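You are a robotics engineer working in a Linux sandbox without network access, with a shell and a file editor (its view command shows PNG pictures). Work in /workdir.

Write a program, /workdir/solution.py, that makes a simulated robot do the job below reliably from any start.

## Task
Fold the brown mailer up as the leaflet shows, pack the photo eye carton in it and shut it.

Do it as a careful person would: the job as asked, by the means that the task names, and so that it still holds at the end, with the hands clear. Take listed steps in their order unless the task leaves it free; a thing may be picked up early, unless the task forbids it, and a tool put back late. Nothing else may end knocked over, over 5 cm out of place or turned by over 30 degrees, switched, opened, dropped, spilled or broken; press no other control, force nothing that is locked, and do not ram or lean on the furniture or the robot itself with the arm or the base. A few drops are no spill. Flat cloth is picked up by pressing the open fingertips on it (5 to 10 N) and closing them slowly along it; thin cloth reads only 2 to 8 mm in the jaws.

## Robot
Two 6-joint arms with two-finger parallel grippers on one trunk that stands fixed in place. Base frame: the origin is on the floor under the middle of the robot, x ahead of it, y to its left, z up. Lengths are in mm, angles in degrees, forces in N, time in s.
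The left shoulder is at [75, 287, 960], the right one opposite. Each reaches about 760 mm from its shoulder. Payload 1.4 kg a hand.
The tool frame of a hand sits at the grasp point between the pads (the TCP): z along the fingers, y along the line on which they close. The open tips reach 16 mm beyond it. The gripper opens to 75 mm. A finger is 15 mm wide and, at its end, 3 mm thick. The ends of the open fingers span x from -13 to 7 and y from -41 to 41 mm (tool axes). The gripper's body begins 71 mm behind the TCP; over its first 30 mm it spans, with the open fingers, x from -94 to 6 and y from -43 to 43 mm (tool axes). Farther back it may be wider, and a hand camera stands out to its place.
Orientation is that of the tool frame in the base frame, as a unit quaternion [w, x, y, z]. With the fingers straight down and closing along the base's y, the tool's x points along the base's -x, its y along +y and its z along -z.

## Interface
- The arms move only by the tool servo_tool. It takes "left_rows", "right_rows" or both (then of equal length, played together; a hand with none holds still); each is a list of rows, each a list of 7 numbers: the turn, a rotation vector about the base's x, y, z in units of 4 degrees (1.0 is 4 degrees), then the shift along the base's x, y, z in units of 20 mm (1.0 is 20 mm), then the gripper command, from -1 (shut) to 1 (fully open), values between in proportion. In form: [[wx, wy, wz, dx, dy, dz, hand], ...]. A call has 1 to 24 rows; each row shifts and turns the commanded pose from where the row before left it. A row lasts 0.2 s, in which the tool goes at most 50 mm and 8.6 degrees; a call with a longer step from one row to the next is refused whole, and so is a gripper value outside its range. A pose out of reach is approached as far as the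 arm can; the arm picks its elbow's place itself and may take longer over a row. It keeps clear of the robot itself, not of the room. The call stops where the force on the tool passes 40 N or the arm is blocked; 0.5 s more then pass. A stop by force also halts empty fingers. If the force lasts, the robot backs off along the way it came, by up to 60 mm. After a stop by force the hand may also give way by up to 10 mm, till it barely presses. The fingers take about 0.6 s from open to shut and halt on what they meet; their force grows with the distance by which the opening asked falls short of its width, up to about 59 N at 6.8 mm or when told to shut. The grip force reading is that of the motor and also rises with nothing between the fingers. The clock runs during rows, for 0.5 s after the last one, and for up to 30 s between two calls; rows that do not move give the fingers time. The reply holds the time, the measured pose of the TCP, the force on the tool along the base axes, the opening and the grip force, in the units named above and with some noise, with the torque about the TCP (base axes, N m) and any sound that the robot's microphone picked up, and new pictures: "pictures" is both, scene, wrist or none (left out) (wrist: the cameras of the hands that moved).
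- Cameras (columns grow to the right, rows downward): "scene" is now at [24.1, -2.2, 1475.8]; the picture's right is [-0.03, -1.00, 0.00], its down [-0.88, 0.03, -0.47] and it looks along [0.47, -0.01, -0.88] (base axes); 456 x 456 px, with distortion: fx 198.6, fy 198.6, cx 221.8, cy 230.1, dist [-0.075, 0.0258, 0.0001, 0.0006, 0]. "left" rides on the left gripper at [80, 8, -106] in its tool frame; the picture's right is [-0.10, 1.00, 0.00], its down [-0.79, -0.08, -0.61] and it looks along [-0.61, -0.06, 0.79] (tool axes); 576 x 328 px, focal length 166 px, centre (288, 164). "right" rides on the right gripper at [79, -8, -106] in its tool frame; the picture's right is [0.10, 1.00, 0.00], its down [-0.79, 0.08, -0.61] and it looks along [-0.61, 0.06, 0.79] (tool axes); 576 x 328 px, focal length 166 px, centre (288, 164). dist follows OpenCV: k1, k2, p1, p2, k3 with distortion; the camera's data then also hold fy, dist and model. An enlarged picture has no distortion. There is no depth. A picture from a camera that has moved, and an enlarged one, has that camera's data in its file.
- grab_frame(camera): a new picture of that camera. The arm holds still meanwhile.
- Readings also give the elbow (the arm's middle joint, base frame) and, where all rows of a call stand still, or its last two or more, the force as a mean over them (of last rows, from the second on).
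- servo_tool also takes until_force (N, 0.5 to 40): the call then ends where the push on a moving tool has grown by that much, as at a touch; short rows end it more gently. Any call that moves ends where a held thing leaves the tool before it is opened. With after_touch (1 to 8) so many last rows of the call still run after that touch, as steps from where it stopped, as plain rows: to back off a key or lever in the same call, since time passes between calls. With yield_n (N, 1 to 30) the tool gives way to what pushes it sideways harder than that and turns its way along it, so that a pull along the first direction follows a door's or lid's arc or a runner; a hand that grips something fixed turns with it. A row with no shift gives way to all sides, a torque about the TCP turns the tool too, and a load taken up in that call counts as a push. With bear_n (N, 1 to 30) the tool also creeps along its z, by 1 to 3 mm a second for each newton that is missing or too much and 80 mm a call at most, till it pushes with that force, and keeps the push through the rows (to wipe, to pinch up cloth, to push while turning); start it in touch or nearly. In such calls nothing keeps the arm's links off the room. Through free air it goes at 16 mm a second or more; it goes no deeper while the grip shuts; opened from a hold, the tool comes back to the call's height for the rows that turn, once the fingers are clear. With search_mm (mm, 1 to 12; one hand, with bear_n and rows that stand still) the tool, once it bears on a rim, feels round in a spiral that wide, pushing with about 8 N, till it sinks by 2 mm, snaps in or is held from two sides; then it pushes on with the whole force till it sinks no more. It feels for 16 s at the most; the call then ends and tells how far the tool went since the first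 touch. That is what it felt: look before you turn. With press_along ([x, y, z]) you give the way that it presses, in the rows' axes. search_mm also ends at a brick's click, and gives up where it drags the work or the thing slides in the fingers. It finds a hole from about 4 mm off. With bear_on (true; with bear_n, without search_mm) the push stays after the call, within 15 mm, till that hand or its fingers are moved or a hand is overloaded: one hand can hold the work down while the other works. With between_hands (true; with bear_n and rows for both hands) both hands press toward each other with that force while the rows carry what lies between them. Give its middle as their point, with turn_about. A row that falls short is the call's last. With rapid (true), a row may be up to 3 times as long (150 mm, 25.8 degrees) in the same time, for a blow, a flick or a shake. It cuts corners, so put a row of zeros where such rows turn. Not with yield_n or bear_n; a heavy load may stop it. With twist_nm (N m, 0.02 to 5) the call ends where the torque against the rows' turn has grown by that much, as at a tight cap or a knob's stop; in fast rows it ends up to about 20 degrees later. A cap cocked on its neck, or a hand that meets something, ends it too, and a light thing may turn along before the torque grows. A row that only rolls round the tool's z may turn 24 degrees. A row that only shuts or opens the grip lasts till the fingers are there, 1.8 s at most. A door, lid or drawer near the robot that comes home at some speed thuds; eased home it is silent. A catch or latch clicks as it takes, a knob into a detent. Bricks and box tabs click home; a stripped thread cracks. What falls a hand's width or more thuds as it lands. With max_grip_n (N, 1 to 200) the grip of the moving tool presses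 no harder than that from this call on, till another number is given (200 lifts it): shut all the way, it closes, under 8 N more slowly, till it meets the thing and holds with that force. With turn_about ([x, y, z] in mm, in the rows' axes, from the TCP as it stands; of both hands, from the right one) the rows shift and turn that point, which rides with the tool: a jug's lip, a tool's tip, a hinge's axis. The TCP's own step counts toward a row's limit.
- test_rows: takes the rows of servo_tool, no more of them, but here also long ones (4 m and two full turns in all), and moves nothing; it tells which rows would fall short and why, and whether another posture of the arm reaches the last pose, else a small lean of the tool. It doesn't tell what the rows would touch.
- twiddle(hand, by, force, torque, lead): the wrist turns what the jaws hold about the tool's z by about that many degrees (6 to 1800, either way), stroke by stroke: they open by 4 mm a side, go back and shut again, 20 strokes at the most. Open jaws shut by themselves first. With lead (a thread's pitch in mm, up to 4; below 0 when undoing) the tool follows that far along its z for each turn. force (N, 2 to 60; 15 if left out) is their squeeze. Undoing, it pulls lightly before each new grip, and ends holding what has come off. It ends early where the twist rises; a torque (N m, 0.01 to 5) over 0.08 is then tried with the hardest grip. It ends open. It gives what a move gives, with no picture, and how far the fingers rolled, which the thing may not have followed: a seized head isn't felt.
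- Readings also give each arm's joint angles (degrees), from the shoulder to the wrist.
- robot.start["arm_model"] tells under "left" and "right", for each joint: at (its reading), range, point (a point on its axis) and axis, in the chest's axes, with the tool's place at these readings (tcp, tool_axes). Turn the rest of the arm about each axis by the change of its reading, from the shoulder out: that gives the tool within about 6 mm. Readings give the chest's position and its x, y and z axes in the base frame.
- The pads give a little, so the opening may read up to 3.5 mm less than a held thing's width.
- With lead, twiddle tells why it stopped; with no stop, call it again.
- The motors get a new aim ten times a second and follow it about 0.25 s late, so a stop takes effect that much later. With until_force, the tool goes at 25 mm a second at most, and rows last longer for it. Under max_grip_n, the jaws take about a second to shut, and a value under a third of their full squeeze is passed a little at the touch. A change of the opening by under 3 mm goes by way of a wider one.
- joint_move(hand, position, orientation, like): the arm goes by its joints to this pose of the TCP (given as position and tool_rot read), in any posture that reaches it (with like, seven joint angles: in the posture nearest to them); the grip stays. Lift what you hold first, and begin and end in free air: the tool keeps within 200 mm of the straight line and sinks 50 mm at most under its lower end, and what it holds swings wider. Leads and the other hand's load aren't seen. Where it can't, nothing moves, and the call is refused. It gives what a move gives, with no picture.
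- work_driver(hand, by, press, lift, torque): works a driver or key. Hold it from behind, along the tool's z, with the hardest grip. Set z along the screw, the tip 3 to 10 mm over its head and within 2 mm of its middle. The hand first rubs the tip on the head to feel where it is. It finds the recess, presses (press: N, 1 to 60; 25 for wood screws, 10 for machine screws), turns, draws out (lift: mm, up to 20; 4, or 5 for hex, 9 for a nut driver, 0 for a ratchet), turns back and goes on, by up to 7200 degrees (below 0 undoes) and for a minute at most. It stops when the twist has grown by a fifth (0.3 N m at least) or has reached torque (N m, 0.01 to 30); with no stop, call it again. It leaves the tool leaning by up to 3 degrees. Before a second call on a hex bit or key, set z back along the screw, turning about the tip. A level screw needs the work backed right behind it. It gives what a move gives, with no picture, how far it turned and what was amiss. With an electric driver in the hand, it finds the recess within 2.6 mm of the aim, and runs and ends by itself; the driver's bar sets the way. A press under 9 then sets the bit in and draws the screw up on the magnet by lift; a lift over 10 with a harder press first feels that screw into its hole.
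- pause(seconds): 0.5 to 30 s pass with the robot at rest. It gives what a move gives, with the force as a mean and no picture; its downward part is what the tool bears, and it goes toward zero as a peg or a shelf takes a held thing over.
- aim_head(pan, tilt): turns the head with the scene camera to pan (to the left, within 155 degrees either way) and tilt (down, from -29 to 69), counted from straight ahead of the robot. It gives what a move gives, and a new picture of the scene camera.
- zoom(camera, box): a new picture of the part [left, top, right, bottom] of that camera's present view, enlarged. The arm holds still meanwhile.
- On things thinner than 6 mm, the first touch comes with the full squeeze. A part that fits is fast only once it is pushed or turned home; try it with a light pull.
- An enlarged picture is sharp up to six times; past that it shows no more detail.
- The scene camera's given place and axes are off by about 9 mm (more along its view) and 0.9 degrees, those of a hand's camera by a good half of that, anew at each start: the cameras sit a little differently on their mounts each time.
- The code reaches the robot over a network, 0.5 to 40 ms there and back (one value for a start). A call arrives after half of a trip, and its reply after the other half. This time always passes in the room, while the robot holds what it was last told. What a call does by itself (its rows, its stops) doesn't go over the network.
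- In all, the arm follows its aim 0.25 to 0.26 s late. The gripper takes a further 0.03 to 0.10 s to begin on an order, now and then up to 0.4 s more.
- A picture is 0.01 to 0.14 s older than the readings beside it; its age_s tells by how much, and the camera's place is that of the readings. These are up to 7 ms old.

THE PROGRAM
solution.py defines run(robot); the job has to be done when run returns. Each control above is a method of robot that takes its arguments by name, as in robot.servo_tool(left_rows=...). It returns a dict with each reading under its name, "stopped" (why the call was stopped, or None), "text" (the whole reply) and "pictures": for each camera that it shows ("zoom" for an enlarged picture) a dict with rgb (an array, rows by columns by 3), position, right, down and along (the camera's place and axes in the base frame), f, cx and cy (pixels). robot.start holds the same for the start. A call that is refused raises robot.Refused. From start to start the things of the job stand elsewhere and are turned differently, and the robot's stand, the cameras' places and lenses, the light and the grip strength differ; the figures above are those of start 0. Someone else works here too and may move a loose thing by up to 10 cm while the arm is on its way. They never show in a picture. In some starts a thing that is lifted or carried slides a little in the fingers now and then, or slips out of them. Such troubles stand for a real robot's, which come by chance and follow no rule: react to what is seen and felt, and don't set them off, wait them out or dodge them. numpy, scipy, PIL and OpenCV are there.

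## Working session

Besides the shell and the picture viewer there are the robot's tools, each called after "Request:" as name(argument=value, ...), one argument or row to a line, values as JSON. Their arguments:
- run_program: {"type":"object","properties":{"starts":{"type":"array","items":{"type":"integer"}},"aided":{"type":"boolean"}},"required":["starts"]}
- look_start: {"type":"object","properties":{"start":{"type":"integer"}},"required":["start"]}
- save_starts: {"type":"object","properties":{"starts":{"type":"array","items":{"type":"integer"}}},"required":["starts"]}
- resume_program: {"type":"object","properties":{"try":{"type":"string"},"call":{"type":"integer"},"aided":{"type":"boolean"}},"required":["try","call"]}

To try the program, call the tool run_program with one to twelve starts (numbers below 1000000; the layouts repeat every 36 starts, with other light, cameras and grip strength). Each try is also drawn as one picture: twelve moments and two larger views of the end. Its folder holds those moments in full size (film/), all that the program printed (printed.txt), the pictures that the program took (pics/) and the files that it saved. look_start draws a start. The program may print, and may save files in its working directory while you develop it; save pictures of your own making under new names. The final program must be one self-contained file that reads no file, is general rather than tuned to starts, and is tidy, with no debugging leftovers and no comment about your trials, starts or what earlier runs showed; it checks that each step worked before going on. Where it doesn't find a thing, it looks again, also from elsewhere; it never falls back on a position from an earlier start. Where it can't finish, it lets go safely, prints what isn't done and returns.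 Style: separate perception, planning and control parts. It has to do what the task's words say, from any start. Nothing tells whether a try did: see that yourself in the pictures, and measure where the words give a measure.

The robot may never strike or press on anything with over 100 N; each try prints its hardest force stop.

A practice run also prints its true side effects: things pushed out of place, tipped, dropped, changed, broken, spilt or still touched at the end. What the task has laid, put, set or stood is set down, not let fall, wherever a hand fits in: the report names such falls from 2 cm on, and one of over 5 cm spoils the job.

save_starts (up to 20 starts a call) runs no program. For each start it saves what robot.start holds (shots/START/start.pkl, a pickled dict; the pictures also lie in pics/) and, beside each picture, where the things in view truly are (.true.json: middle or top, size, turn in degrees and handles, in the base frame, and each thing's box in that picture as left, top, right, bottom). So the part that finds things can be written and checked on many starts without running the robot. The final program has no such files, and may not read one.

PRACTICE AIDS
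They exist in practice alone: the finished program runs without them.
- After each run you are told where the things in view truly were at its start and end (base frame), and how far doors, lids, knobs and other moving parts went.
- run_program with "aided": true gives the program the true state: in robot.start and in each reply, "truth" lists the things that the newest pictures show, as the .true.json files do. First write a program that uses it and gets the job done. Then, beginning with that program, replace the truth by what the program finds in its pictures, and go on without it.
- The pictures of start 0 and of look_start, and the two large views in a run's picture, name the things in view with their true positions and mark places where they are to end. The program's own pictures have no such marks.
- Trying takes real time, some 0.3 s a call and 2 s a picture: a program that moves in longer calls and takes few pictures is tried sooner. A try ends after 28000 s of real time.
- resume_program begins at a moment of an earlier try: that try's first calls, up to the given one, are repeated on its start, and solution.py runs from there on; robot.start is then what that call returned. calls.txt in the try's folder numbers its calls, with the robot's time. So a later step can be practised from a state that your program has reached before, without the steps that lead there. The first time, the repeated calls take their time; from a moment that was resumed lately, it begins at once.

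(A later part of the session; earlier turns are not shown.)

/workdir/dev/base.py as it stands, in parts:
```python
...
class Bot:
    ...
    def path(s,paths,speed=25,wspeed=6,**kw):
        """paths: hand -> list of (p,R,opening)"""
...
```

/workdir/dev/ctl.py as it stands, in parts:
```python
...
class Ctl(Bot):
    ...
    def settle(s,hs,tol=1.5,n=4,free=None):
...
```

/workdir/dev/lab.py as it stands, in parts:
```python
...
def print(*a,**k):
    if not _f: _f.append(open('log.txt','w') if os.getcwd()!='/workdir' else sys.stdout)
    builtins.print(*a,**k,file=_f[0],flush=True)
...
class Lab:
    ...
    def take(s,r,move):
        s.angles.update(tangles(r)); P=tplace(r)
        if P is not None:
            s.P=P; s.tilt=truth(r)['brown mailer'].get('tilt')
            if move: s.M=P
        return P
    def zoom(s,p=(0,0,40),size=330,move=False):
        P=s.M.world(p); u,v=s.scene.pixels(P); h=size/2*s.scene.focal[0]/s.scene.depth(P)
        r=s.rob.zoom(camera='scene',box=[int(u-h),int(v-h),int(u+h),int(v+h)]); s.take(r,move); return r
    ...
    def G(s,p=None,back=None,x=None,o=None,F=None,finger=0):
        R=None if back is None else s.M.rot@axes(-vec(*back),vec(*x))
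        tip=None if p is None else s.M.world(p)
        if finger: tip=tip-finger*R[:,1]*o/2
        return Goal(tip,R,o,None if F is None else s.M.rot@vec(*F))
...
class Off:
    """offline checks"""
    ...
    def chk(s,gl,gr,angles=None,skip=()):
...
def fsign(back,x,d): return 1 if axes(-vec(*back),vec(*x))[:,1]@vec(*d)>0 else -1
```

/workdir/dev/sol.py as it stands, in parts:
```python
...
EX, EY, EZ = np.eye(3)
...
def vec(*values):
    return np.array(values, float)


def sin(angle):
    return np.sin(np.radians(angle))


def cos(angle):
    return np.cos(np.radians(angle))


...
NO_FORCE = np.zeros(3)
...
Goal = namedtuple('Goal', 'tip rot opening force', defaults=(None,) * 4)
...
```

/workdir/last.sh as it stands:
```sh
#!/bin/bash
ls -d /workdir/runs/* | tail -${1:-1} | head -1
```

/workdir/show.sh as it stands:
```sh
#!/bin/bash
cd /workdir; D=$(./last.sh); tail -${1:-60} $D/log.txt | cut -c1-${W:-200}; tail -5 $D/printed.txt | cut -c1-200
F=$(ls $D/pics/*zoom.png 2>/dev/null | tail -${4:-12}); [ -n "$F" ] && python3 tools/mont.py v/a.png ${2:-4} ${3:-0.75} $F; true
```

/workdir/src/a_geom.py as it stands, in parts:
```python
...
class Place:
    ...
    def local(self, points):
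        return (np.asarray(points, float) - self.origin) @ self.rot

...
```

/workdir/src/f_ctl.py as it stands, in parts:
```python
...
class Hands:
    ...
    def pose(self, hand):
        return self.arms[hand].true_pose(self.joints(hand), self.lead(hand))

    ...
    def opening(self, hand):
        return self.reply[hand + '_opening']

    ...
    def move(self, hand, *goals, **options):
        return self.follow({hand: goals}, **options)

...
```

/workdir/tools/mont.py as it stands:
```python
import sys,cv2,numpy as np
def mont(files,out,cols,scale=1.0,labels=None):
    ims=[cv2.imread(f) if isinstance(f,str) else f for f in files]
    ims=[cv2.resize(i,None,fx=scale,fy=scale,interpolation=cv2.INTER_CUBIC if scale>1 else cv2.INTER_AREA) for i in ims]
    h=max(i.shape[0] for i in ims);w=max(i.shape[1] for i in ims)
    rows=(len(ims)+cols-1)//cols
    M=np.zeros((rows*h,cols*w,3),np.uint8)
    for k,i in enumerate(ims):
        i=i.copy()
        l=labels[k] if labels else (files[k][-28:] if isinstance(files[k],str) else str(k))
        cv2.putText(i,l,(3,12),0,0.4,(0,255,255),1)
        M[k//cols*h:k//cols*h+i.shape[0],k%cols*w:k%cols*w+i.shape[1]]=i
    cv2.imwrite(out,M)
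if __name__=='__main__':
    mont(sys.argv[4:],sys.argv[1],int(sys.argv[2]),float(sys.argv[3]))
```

```bash
cd /workdir && cat > solution.py <<'E'
import sys; sys.path.insert(0,'/workdir/dev')
from lab import *
def run(robot):
    L=Lab(robot,'037',46); H=L.H; G=L.G; h='left'
    def flick(name,edge,d,x,N,r0,stages,mode):
        d=vec(*d,0); P=vec(*edge,3)-d*71
        def g(r,o,dz=0,F=0):
            u=cos(r)*d+sin(r)*EZ; return G(P+u*o/2+EZ*dz,cos(r)*EZ-sin(r)*d,x,o,(0,0,-F))
        def st(pic=True):
            p,R=H.pose(h); o=H.opening(h); u=R[:,1]*np.sign(R[:,1]@L.M.rot@d); gf=H.reply[h+'_grasp_force']
            if pic: L.take(L.rob.grab_frame(camera=h),False)
            a,b=[L.M.local(p+k*u*o/2)-vec(*edge,0) for k in(1,-1)]
            return f"[{a@d:.1f},{a[2]:.1f} {b@d:.1f},{b[2]:.1f} g{gf:.0f}"+(f" A{L.angles[name]:.0f} d{L.M.local(L.P.origin)@d:.1f}]" if pic else ']')
        H.move(h,g(r0,75,50),g(r0,75,12),speed=35,max_grip_n=200); H.settle(h,1.2); H.move(h,g(r0,75),g(r0,75,0,N),speed=5); t=st(0)
        H.move(h,Goal(opening=0),*[Goal()]*7,max_grip_n=stages[0][1]); t+=st(0); o=H.opening(h); r=r0; c=o
        for r1,grip,n in stages[1:]:
            if mode=='grip': H.move(h,*[g(a,o-a*a/400,0,N)._replace(opening=0) for a in np.linspace(r,r1,n+1)[1:]],max_grip_n=grip)
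            else:
                H.move(h,*[g(a,o-a*a/400,0,N)._replace(opening=oo) for a,oo in zip(np.linspace(r,r1,n+1)[1:],np.linspace(min(c,o-1.5),o-grip,n+1)[1:])],max_grip_n=200); c=o-grip
            t+=st(); r=r1
        o=H.opening(h); H.move(h,g(r,o,0,8)._replace(opening=min(75,o+8)),Goal(force=NO_FORCE),g(r,75,15),g(0,75,50),max_grip_n=200); L.take(L.rob.grab_frame(camera=h),True)
        print(name,mode,t,'rest',L.angles[name])
    flick('front',(-45,-109.3),(0,-1),(-1,0,0),18,-1,[(0,12),(4,12,6),(10,14,4),(16,16,4),(22,18,4),(28,20,4)],'grip')
    flick('left back ear',(-142.3,77),(-1,0),(0,-1,0),18,-1,[(0,12),(28,9,15)],'pos')
    flick('left wing',(-125.8,172),(-1,0),(0,-1,0),18,-1,[(0,12),(20,8,12)],'pos')
    flick('left inner',(-204,0),(-1,0),(0,1,0),18,-1,[(0,12),(28,10,15)],'pos')
E
```

```text
(no output)
```

Request:
resume_program(
  try="runs/037_start14",
  call=46,
  aided=true,
)

```text
start 14: the program ran to its end; ended at 144 s after 53 calls; force stops 0; side effects: mailer left front ear is still touched; picture: runs/042_start14/film.png
truly, at the start (base frame, mm): brown mailer middle [382.0, 86.0, 731.0], turned -81.0 degrees; photo eye carton middle [549.0, -175.0, 743.0], turned 117.0 degrees; brown mailer inside top [386.0, 86.0, 733.0], turned -81.0 degrees; brown mailer left front ear middle [283.0, 185.0, 731.0], turned to -0.0 degrees (shut 90.0, open 0.0); brown mailer front wall middle [301.0, 72.0, 731.0], turned to 0.0 degrees (shut 90.0, open 0.0); brown mailer left outer wall middle [363.0, 204.0, 731.0], turned to -0.0 degrees (shut 90.0, open 0.0); brown mailer left wall top middle [358.0, 233.0, 731.0], turned to 0.0 degrees (shut 90.0, open 0.0); brown mailer left inner wall middle [353.0, 262.0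, 731.0], turned to 0.0 degrees (shut 90.0, open 0.0); brown mailer left back ear middle [444.0, 212.0, 731.0], turned to 0.0 degrees (shut 90.0, open 0.0); brown mailer back wall middle [465.0, 99.0, 731.0], turned to -0.0 degrees (shut 90.0, open 0.0); brown mailer right front ear middle [321.0, -41.0, 731.0], turned to -0.0 degrees (shut 90.0, open 0.0); brown mailer right outer wall middle [402.0, -33.0, 731.0], turned to -0.0 degrees (shut 90.0, open 0.0); brown mailer left lid wing middle [529.0, 212.0, 731.0], turned to 0.0 degrees (shut 90.0, open 0.0); brown mailer right wall top middle [407.0, -62.0, 731.0], turned to 0.0 degrees (shut 90.0, open 0.0); brown mailer right back ear middle [482.0, -14.0, 731.0], turned to 0.0 degrees (shut 90.0, open 0.0); brown mailer lid middle [545.0, 112.0, 731.0], turned to -0.0 degrees (shut 90.0, open 0.0)
truly, at the end (base frame, mm): brown mailer middle [365.0, 49.0, 733.0], turned -63.0 degrees; photo eye carton middle [549.0, -175.0, 743.0], turned 117.0 degrees; brown mailer inside top [368.0, 51.0, 735.0], turned -63.0 degrees; brown mailer left front ear middle [240.0, 115.0, 732.0], turned to -0.1 degrees (shut 90.0, open 0.0); brown mailer left wall top middle [297.0, 183.0, 733.0], turned to 0.2 degrees (shut 90.0, open 0.0); brown mailer left inner wall middle [284.0, 209.0, 734.0], turned to -0.0 degrees (shut 90.0, open 0.0); brown mailer left outer wall middle [311.0, 157.0, 733.0], turned to 0.2 degrees (shut 90.0, open 0.0); brown mailer front wall middle [291.0, 12.0, 732.0], turned to 1.7 degrees (shut 90.0, open 0.0); brown mailer left back ear middle [386.0, 188.0, 736.0], turned to 0.7 degrees (shut 90.0, open 0.0); brown mailer back wall middle [439.0, 87.0, 735.0], turned to -0.6 degrees (shut 90.0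, open 0.0); brown mailer left lid wing middle [467.0, 214.0, 737.0], turned to 0.7 degrees (shut 90.0, open 0.0); brown mailer right front ear middle [343.0, -90.0, 732.0], turned to 0.0 degrees (shut 90.0, open 0.0); brown mailer right outer wall middle [418.0, -58.0, 733.0], turned to 0.1 degrees (shut 90.0, open 0.0); brown mailer lid middle [511.0, 123.0, 737.0], turned to -0.0 degrees (shut 90.0, open 0.0); brown mailer right back ear middle [489.0, -16.0, 735.0], turned to 0.3 degrees (shut 90.0, open 0.0); brown mailer right wall top middle [432.0, -85.0, 733.0], turned to 0.2 degrees (shut 90.0, open 0.0)
truly, parts that move: brown mailer left front ear turns from 90 (shut) to 0 (open) degrees: -0 at the start, -0.3 to 0.1 on the way, -0.1 at the end; brown mailer front wall turns from 90 (shut) to 0 (open) degrees: 0 at the start, 0 to 13.8 on the way, 1.7 at the end; brown mailer left outer wall turns from 90 (shut) to 0 (open) degrees: -0 at the start, -0 to 0.3 on the way, 0.2 at the end; brown mailer left wall top turns from 90 (shut) to 0 (open) degrees: 0 at the start, 0 to 0.2 on the way, 0.2 at the end; brown mailer left inner wall turns from 90 (shut) to 0 (open) degrees: 0 at the start, 0 to 0 on the way, -0 at the end; brown mailer left back ear turns from 90 (shut) to 0 (open) degrees: 0 at the start, 0 to 0.7 on the way, 0.7 at the end; brown mailer back wall turns from 90 (shut) to 0 (open) degrees: -0 at the start, -0.6 to -0 on the way, -0.6 at the end; brown mailer right front ear turns from 90 (shut) to 0 (open) degrees: -0 at the start, -0 to -0 on the way, 0 at the end
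```

```bash
cd /workdir && W=330 ./show.sh 60 4 0.75 4
```

```text
front grip [4.6,-0.5 -70.2,1.2 g0][1.5,-1.2 -69.0,1.1 g10][0.5,3.9 -69.9,0.8 g8 A6 d0.2][-1.3,10.6 -69.9,0.8 g12 A14 d0.2][-30.6,9.5 -64.8,1.5 g0 A4 d0.2][-54.5,4.2 -62.3,1.8 g0 A4 d1.9][-60.2,2.0 -60.4,1.9 g0 A4 d3.7] rest 4.2
left back ear pos [4.6,-0.7 -69.9,0.3 g0][0.5,-1.2 -68.7,0.3 g12][-15.2,27.9 -67.6,0.8 g0 A1 d-0.3] rest 0.7
left wing pos [6.7,-1.5 -68.2,-0.7 g0][0.4,-2.2 -67.3,-0.7 g11][-10.1,19.2 -66.4,-0.4 g0 A1 d0.3] rest 0.7
   IK! -1 [-128.8   91.7   52.7] [  9.5  22.1 122.3  34.2  89.1 123.3] -5.3
   #88 ! None left hand out of reach, approached as far as the arm can: row 23 (row 23: joint 6 at its end (1 is at the shoulder); short by 4.0 mm and 7.0 degrees)
   #89 ! None left hand out of reach, approached as far as the arm can: row 1 (row 1: joint 6 at its end (1 is at the shoulder); short by 3.0 mm and 7.0 degrees)
   #94 ! None left hand out of reach, approached as far as the arm can: row 5 (row 5: the arm would meet the robot's body; short by 8.0 mm and 1.0 degrees)
   IK! -1 [-145.1  -66.6    4.7] [ 32.   14.3 151.7  12.2  89.3 123. ] -5.0
   #96 ! None left hand out of reach, approached as far as the arm can: row 8 (row 8: the arm would meet the robot's body; short by 4.0 mm and 1.0 degrees)
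   IK! -1 [-155.1  -76.6    2.3] [ 33.7  12.9 154.7  10.7  90.  123.7] -5.7
   #98 ! None left hand out of reach, approached as far as the arm can: row 1 (row 1: the arm would meet the robot's body; short by 7.0 mm and 3.0 degrees)
left inner pos [-35.5,4.5 -84.2,5.1 g0][-42.7,3.9 -71.9,3.8 g0][-43.5,2.1 -52.8,2.1 g0 A-0 d2.2] rest -0.0
```

```bash
cd /workdir && cat > solution.py <<'E'
import sys; sys.path.insert(0,'/workdir/dev')
from lab import *
def run(robot):
    L=Lab(robot,'037',46); H=L.H; G=L.G; h='left'
    name,edge,d,x,N,r0='front',(-70,-109.3),vec(0,-1,0),(-1,0,0),18,-1.3
    P=vec(*edge,3)-d*71
    def g(r,o,dz=0,F=0):
        u=cos(r)*d+sin(r)*EZ; return G(P+u*o/2+EZ*dz,cos(r)*EZ-sin(r)*d,x,o,(0,0,-F))
    def st():
        p,R=H.pose(h); o=H.opening(h); u=R[:,1]*np.sign(R[:,1]@L.M.rot@d); gf=H.reply[h+'_grasp_force']; F=(np.array(H.reply[h+'_ft_force'])@L.M.rot).round()
        sg=np.sign(R[:,1]@L.M.rot@d); c=(288+sg*42,178)
        L.take(L.rob.zoom(camera=h,box=[int(c[0]-30),c[1]-30,int(c[0]+30),c[1]+30]),False)
        a,b=[L.M.local(p+k*u*o/2)-vec(*edge,0) for k in(1,-1)]
        print(f"[{a@d:.1f},{a[2]:.1f} {b@d:.1f},{b[2]:.1f} o{o} g{gf:.0f} A{L.angles[name]:.1f}]",F)
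    H.move(h,g(r0,75,50),g(r0,75,12),speed=35,max_grip_n=200); H.settle(h,1.2); H.move(h,g(r0,75),g(r0,75,0,N),speed=5)
    H.move(h,Goal(opening=0),*[Goal()]*7,max_grip_n=12); st(); o=H.opening(h); r=r0
    for r1 in (4,8,10,12,14,16,18,21,24):
        H.move(h,*[g(a,o-a*a/400,0,N)._replace(opening=0) for a in np.linspace(r,r1,4)[1:]]); st(); r=r1
        if H.opening(h)<55: break
E
```

```text
(no output)
```

Request:
resume_program(
  try="runs/037_start14",
  call=46,
  aided=true,
)

```text
start 14: the program ran to its end; ended at 90 s after 18 calls; force stops 0; side effects: mailer is still touched; picture: runs/043_start14/film.png
truly, at the start (base frame, mm): brown mailer middle [382.0, 86.0, 731.0], turned -81.0 degrees; photo eye carton middle [549.0, -175.0, 743.0], turned 117.0 degrees; brown mailer inside top [386.0, 86.0, 733.0], turned -81.0 degrees; brown mailer left front ear middle [283.0, 185.0, 731.0], turned to -0.0 degrees (shut 90.0, open 0.0); brown mailer front wall middle [301.0, 72.0, 731.0], turned to 0.0 degrees (shut 90.0, open 0.0); brown mailer left outer wall middle [363.0, 204.0, 731.0], turned to -0.0 degrees (shut 90.0, open 0.0); brown mailer left wall top middle [358.0, 233.0, 731.0], turned to 0.0 degrees (shut 90.0, open 0.0); brown mailer left inner wall middle [353.0, 262.0, 731.0], turned to 0.0 degrees (shut 90.0, open 0.0); brown mailer left back ear middle [444.0, 212.0, 731.0], turned to 0.0 degrees (shut 90.0, open 0.0); brown mailer back wall middle [465.0, 99.0, 731.0], turned to -0.0 degrees (shut 90.0, open 0.0); brown mailer right front ear middle [321.0, -41.0, 731.0], turned to -0.0 degrees (shut 90.0, open 0.0); brown mailer right outer wall middle [402.0, -33.0, 731.0], turned to -0.0 degrees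 (shut 90.0, open 0.0); brown mailer left lid wing middle [529.0, 212.0, 731.0], turned to 0.0 degrees (shut 90.0, open 0.0); brown mailer right wall top middle [407.0, -62.0, 731.0], turned to 0.0 degrees (shut 90.0, open 0.0); brown mailer right back ear middle [482.0, -14.0, 731.0], turned to 0.0 degrees (shut 90.0, open 0.0); brown mailer lid middle [545.0, 112.0, 731.0], turned to -0.0 degrees (shut 90.0, open 0.0)
truly, at the end (base frame, mm): brown mailer middle [361.0, 45.0, 731.0], turned -62.0 degrees; photo eye carton middle [549.0, -175.0, 743.0], turned 117.0 degrees; brown mailer inside top [365.0, 47.0, 733.0], turned -62.0 degrees; brown mailer left front ear middle [235.0, 108.0, 732.0], turned to 0.1 degrees (shut 90.0, open 0.0); brown mailer front wall middle [288.0, 6.0, 732.0], turned to 0.9 degrees (shut 90.0, open 0.0); brown mailer left outer wall middle [305.0, 151.0, 732.0], turned to 0.1 degrees (shut 90.0, open 0.0); brown mailer left wall top middle [290.0, 177.0, 732.0], turned to 0.2 degrees (shut 90.0, open 0.0); brown mailer left inner wall middle [277.0, 203.0, 732.0], turned to -0.0 degrees (shut 90.0, open 0.0); brown mailer left back ear middle [379.0, 185.0, 732.0], turned to 0.1 degrees (shut 90.0, open 0.0); brown mailer back wall middle [435.0, 84.0, 732.0], turned to 0.0 degrees (shut 90.0, open 0.0); brown mailer right front ear middle [343.0, -95.0, 732.0], turned to 0.0 degrees (shut 90.0, open 0.0); brown mailer right outer wall middle [418.0, -61.0, 732.0], turned to -0.0 degrees (shut 90.0, open 0.0); brown mailer left lid wing middle [459.0, 212.0, 732.0], turned to 0.0 degrees (shut 90.0, open 0.0); brown mailer right wall top middle [432.0, -87.0, 732.0], turned to 0.2 degrees (shut 90.0, open 0.0); brown mailer right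 back ear middle [487.0, -18.0, 732.0], turned to 0.0 degrees (shut 90.0, open 0.0); brown mailer lid middle [506.0, 123.0, 732.0], turned to 0.0 degrees (shut 90.0, open 0.0)
truly, parts that move: brown mailer left front ear turns from 90 (shut) to 0 (open) degrees: -0 at the start, -0 to 0.1 on the way, 0.1 at the end; brown mailer front wall turns from 90 (shut) to 0 (open) degrees: 0 at the start, 0 to 16.6 on the way, 0.9 at the end; brown mailer left outer wall turns from 90 (shut) to 0 (open) degrees: -0 at the start, -0 to 0.1 on the way, 0.1 at the end; brown mailer left wall top turns from 90 (shut) to 0 (open) degrees: 0 at the start, 0 to 0.2 on the way, 0.2 at the end; brown mailer left inner wall turns from 90 (shut) to 0 (open) degrees: 0 at the start, 0 to 0 on the way, -0 at the end; brown mailer left back ear turns from 90 (shut) to 0 (open) degrees: 0 at the start, 0 to 0.1 on the way, 0.1 at the end; brown mailer back wall turns from 90 (shut) to 0 (open) degrees: -0 at the start, -0 to -0 on the way, 0 at the end; brown mailer right front ear turns from 90 (shut) to 0 (open) degrees: -0 at the start, -0 to -0 on the way, 0 at the end
```

```bash
cd /workdir && W=330 ./show.sh 60 5 0.55 10
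```

```text
[0.9,-1.0 -69.4,1.3 o70.3 g9 A0.0] [ 0. -0. 15.]
[0.5,4.1 -69.7,1.0 o70.3 g7 A6.0] [-2. -6. 16.]
[-0.7,9.4 -69.6,1.1 o69.4 g14 A11.9] [-1. -5. 17.]
[-1.3,11.2 -70.0,1.2 o69.4 g12 A13.9] [-3. -6. 17.]
[-2.0,13.6 -70.4,1.2 o69.5 g12 A16.6] [-2. -6. 17.]
[-21.4,10.9 -67.7,1.4 o47.2 g0 A0.9] [-2. -2. 17.]
```

View /workdir/v/a.png

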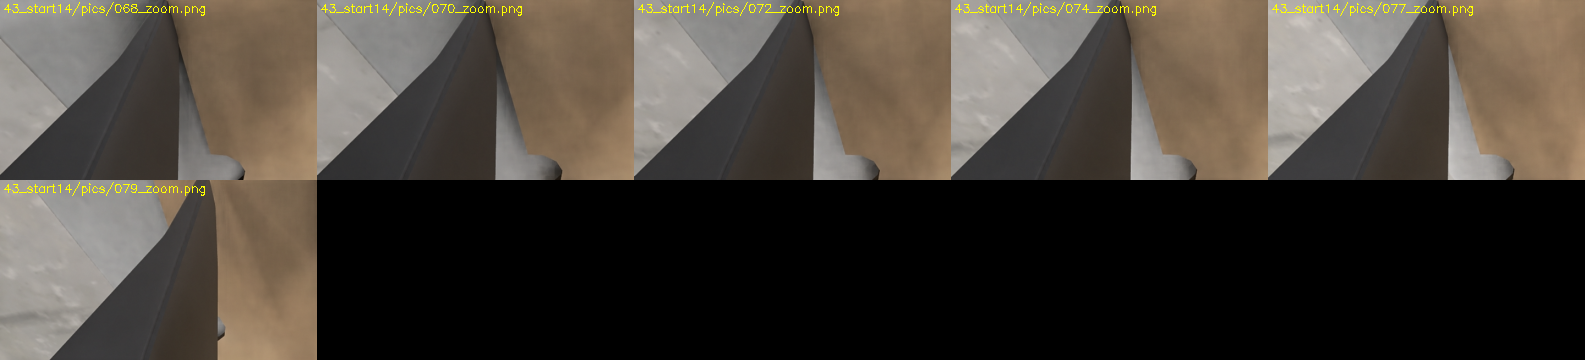

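```bash
cd /workdir
cat > /tmp/c.py <<'E'
import sys; sys.path.insert(0,'/workdir/dev')
from lab import *
for pose in((362,46,-62),):
  O=Off(*pose); G=O.G; print(pose)
  for xl in((-1,0,0),(1,0,0)):
   for x in((-1,0,0),(1,0,0)):
    for t in (25,35):
      for a,r,lean in((0,46,0),(45,42,12),(75,42,20)):
        b=(sin(lean),-sin(t),cos(t)); fs=fsign(b,x,(0,-1,0))
        print(xl[0],x[0],t,a,O.chk(G((-76,-74,7),(0,sin(9),cos(9)),xl,70,(0,0,-18)),G((72,-56.5-r*cos(a),r*sin(a)+3),b,x,45,(0,3*sin(a),3*cos(a)),finger=fs)))
E
python3 /tmp/c.py
```

```text
(362, 46, -62)
-1 -1 25 0 l: lim  55 stand  67 leaf 277 r: lim  19 stand  66 leaf 339  gap   7
-1 -1 25 45 l: lim  55 stand  67 leaf 277 r: lim  25 stand  94 leaf 344  gap  33
-1 -1 25 75 l: lim  55 stand  67 leaf 277 r: lim  29 stand 114 leaf 336  gap  22
-1 -1 35 0 l: lim  55 stand  67 leaf 277 r: lim  18 stand  32 leaf 344  gap  23
-1 -1 35 45 l: lim  55 stand  67 leaf 277 r: lim  25 stand  67 leaf 349  gap  39
-1 -1 35 75 l: lim  55 stand  67 leaf 277 r: lim  29 stand  87 leaf 341  gap  37
-1 1 25 0 l: lim  55 stand  67 leaf 277 r: lim  40 stand  34 leaf 334  gap -43
-1 1 25 45 l: lim  55 stand  67 leaf 277 r: lim  40 stand  68 leaf 342  gap  -9
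-1 1 25 75 l: lim  55 stand  67 leaf 277 r: lim  40 stand  82 leaf 335  gap -16
-1 1 35 0 l: lim  55 stand  67 leaf 277 r: lim  31 stand  15 leaf 339  gap -28
-1 1 35 45 l: lim  55 stand  67 leaf 277 r: lim  29 stand  47 leaf 347  gap  -7
-1 1 35 75 l: lim  55 stand  67 leaf 277 r: lim  32 stand  56 leaf 340  gap  -0
1 -1 25 0 l: lim -40 stand  21 leaf 248 r: lim  19 stand  66 leaf 339  gap  34
1 -1 25 45 l: lim -40 stand  21 leaf 248 r: lim  25 stand  94 leaf 344  gap  32
1 -1 25 75 l: lim -40 stand  21 leaf 248 r: lim  29 stand 114 leaf 336  gap  33
1 -1 35 0 l: lim -40 stand  21 leaf 248 r: lim  18 stand  32 leaf 344  gap  50
1 -1 35 45 l: lim -40 stand  21 leaf 248 r: lim  25 stand  67 leaf 349  gap  50
1 -1 35 75 l: lim -40 stand  21 leaf 248 r: lim  29 stand  87 leaf 341  gap  46
1 1 25 0 l: lim -40 stand  21 leaf 248 r: lim  40 stand  34 leaf 334  gap  -1
1 1 25 45 l: lim -40 stand  21 leaf 248 r: lim  40 stand  68 leaf 342  gap -18
1 1 25 75 l: lim -40 stand  21 leaf 248 r: lim  40 stand  82 leaf 335  gap -12
1 1 35 0 l: lim -40 stand  21 leaf 248 r: lim  31 stand  15 leaf 339  gap  14
1 1 35 45 l: lim -40 stand  21 leaf 248 r: lim  29 stand  47 leaf 347  gap  -1
1 1 35 75 l: lim -40 stand  21 leaf 248 r: lim  32 stand  56 leaf 340  gap  -3
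```

```bash
cd /workdir && cat > solution.py <<'E'
import sys; sys.path.insert(0,'/workdir/dev')
from lab import *
def run(robot):
    L=Lab(robot,'037',46); H=L.H; G=L.G; h='left'
    def flick(name,edge,d,x,N,r0,grip,push=0):
        d=vec(*d,0); P=vec(*edge,3)-d*71
        def g(r,o,dz=0,F=0):
            u=cos(r)*d+sin(r)*EZ; return G(P+u*o/2+EZ*dz,cos(r)*EZ-sin(r)*d,x,o,-F*EZ+d*push*(r>3))
        def st(pic=True):
            p,R=H.pose(h); o=H.opening(h); u=R[:,1]*np.sign(R[:,1]@L.M.rot@d); gf=H.reply[h+'_grasp_force']
            if pic: L.take(L.rob.grab_frame(camera=h),False)
            a,b=[L.M.local(p+k*u*o/2)-vec(*edge,0) for k in(1,-1)]
            return f"[{a@d:.1f},{a[2]:.1f} {b@d:.0f} g{gf:.0f}"+(f" A{L.angles[name]:.0f}]" if pic else ']')
        H.move(h,g(r0,75,50),g(r0,75,12),speed=35,max_grip_n=200); H.settle(h,1.2); H.move(h,g(r0,75),g(r0,75,0,N),speed=5); t=''
        H.move(h,Goal(opening=0),*[Goal()]*11,max_grip_n=grip); t+=st(0); o=H.opening(h); r=r0
        for r1,n in ((1,6),(8,4),(12,3),(16,3),(20,3),(24,3),(28,3)):
            H.move(h,*[g(a,o-a*a/400,0,N)._replace(opening=0) for a in np.linspace(r,r1,n+1)[1:]]); t+=st(); r=r1
            if H.opening(h)<50: break
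        o=H.opening(h); H.move(h,g(r,o,0,8)._replace(opening=min(75,o+8)),Goal(force=NO_FORCE),g(r,75,15),g(0,75,50),max_grip_n=200); L.take(L.rob.grab_frame(camera=h),True)
        print(name,grip,t,'rest',L.angles[name])
    flick('front',(-45,-109.3),(0,-1),(-1,0,0),14,-1,6)
    flick('front',(-45,-109.3),(0,-1),(-1,0,0),14,-1,6)
    flick('left back ear',(-142.3,77),(-1,0),(0,-1,0),14,-1,6)
    flick('left wing',(-125.8,172),(-1,0),(0,-1,0),14,-1,5)
E
```

```text
(no output)
```

Request:
resume_program(
  try="runs/037_start14",
  call=46,
  aided=true,
)

```text
start 14: the program ran to its end; ended at 143 s after 60 calls; force stops 0; side effects: none; picture: runs/044_start14/film.png
truly, at the start (base frame, mm): brown mailer middle [382.0, 86.0, 731.0], turned -81.0 degrees; photo eye carton middle [549.0, -175.0, 743.0], turned 117.0 degrees; brown mailer inside top [386.0, 86.0, 733.0], turned -81.0 degrees; brown mailer left front ear middle [283.0, 185.0, 731.0], turned to -0.0 degrees (shut 90.0, open 0.0); brown mailer front wall middle [301.0, 72.0, 731.0], turned to 0.0 degrees (shut 90.0, open 0.0); brown mailer left outer wall middle [363.0, 204.0, 731.0], turned to -0.0 degrees (shut 90.0, open 0.0); brown mailer left wall top middle [358.0, 233.0, 731.0], turned to 0.0 degrees (shut 90.0, open 0.0); brown mailer left inner wall middle [353.0, 262.0, 731.0], turned to 0.0 degrees (shut 90.0, open 0.0); brown mailer left back ear middle [444.0, 212.0, 731.0], turned to 0.0 degrees (shut 90.0, open 0.0); brown mailer back wall middle [465.0, 99.0, 731.0], turned to -0.0 degrees (shut 90.0, open 0.0); brown mailer right front ear middle [321.0, -41.0, 731.0], turned to -0.0 degrees (shut 90.0, open 0.0); brown mailer right outer wall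 middle [402.0, -33.0, 731.0], turned to -0.0 degrees (shut 90.0, open 0.0); brown mailer left lid wing middle [529.0, 212.0, 731.0], turned to 0.0 degrees (shut 90.0, open 0.0); brown mailer right wall top middle [407.0, -62.0, 731.0], turned to 0.0 degrees (shut 90.0, open 0.0); brown mailer right back ear middle [482.0, -14.0, 731.0], turned to 0.0 degrees (shut 90.0, open 0.0); brown mailer lid middle [545.0, 112.0, 731.0], turned to -0.0 degrees (shut 90.0, open 0.0)
truly, at the end (base frame, mm): brown mailer middle [363.0, 42.0, 732.0], turned -62.0 degrees; photo eye carton middle [549.0, -175.0, 743.0], turned 117.0 degrees; brown mailer inside top [367.0, 44.0, 733.0], turned -62.0 degrees; brown mailer left lid wing middle [463.0, 209.0, 732.0], turned to 0.3 degrees (shut 90.0, open 0.0); brown mailer left back ear middle [383.0, 182.0, 732.0], turned to 0.2 degrees (shut 90.0, open 0.0); brown mailer lid middle [509.0, 118.0, 731.0], turned to 0.1 degrees (shut 90.0, open 0.0); brown mailer tuck flap middle [578.0, 154.0, 732.0], turned to 0.1 degrees (shut 90.0, open 0.0); brown mailer back wall middle [437.0, 81.0, 732.0], turned to -0.1 degrees (shut 90.0, open 0.0); brown mailer left outer wall middle [308.0, 149.0, 732.0], turned to 0.0 degrees (shut 90.0, open 0.0); leaflet middle [595.0, 368.0, 863.0], turned -39.0 degrees; brown mailer left wall top middle [294.0, 175.0, 732.0], turned to 0.2 degrees (shut 90.0, open 0.0); brown mailer left inner wall middle [280.0, 201.0, 732.0], turned to -0.0 degrees (shut 90.0, open 0.0); brown mailer right lid wing middle [557.0, 29.0, 732.0], turned to 0.1 degrees (shut 90.0, open 0.0); brown mailer right back ear middle [489.0, -22.0, 732.0], turned to 0.2 degrees (shut 90.0, open 0.0); brown mailer left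 front ear middle [238.0, 106.0, 732.0], turned to 0.2 degrees (shut 90.0, open 0.0); brown mailer front wall middle [290.0, 4.0, 732.0], turned to 0.2 degrees (shut 90.0, open 0.0)
truly, parts that move: brown mailer left front ear turns from 90 (shut) to 0 (open) degrees: -0 at the start, -0 to 0.2 on the way, 0.2 at the end; brown mailer front wall turns from 90 (shut) to 0 (open) degrees: 0 at the start, 0 to 11.3 on the way, 0.2 at the end; brown mailer left outer wall turns from 90 (shut) to 0 (open) degrees: -0 at the start, -0 to 0.2 on the way, 0 at the end; brown mailer left wall top turns from 90 (shut) to 0 (open) degrees: 0 at the start, 0 to 0.2 on the way, 0.2 at the end; brown mailer left inner wall turns from 90 (shut) to 0 (open) degrees: 0 at the start, 0 to 0 on the way, -0 at the end; brown mailer left back ear turns from 90 (shut) to 0 (open) degrees: 0 at the start, 0 to 2.4 on the way, 0.2 at the end; brown mailer back wall turns from 90 (shut) to 0 (open) degrees: -0 at the start, -0.1 to -0 on the way, -0.1 at the end; brown mailer right front ear turns from 90 (shut) to 0 (open) degrees: -0 at the start, -0 to 0.1 on the way, 0.1 at the end
```

```bash
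cd /workdir && W=330 ./show.sh
```

```text
front 6 [1.2,-0.4 -69 g9][1.1,1.7 -69 g9 A3][-0.3,9.1 -70 g6 A11][-16.5,10.8 -67 g0 A0][-30.7,9.9 -65 g0 A0] rest 0.2
front 6 [0.9,-0.5 -69 g10][1.0,1.2 -69 g9 A2][-0.5,9.2 -70 g7 A11][-14.3,11.4 -68 g0 A0][-33.9,9.1 -65 g0 A0] rest 0.2
left back ear 6 [0.5,-0.2 -69 g6][1.0,1.6 -69 g6 A2][-20.9,6.6 -64 g0 A0] rest 0.2
left wing 5 [1.6,-1.5 -66 g6][0.9,0.5 -66 g6 A3][-16.2,6.1 -65 g0 A0] rest 0.3
```

```bash
cd /workdir; ls; wc -l src/*.py dev/lab.py
```

```text
build.py
dev
last.sh
pics
runs
shots
show.sh
solution.py
src
start0
tools
v
   91 src/a_geom.py
   92 src/b_card.py
  137 src/c_arm.py
  117 src/d_see.py
   52 src/e_plan.py
  133 src/f_ctl.py
  140 dev/lab.py
  762 total
```

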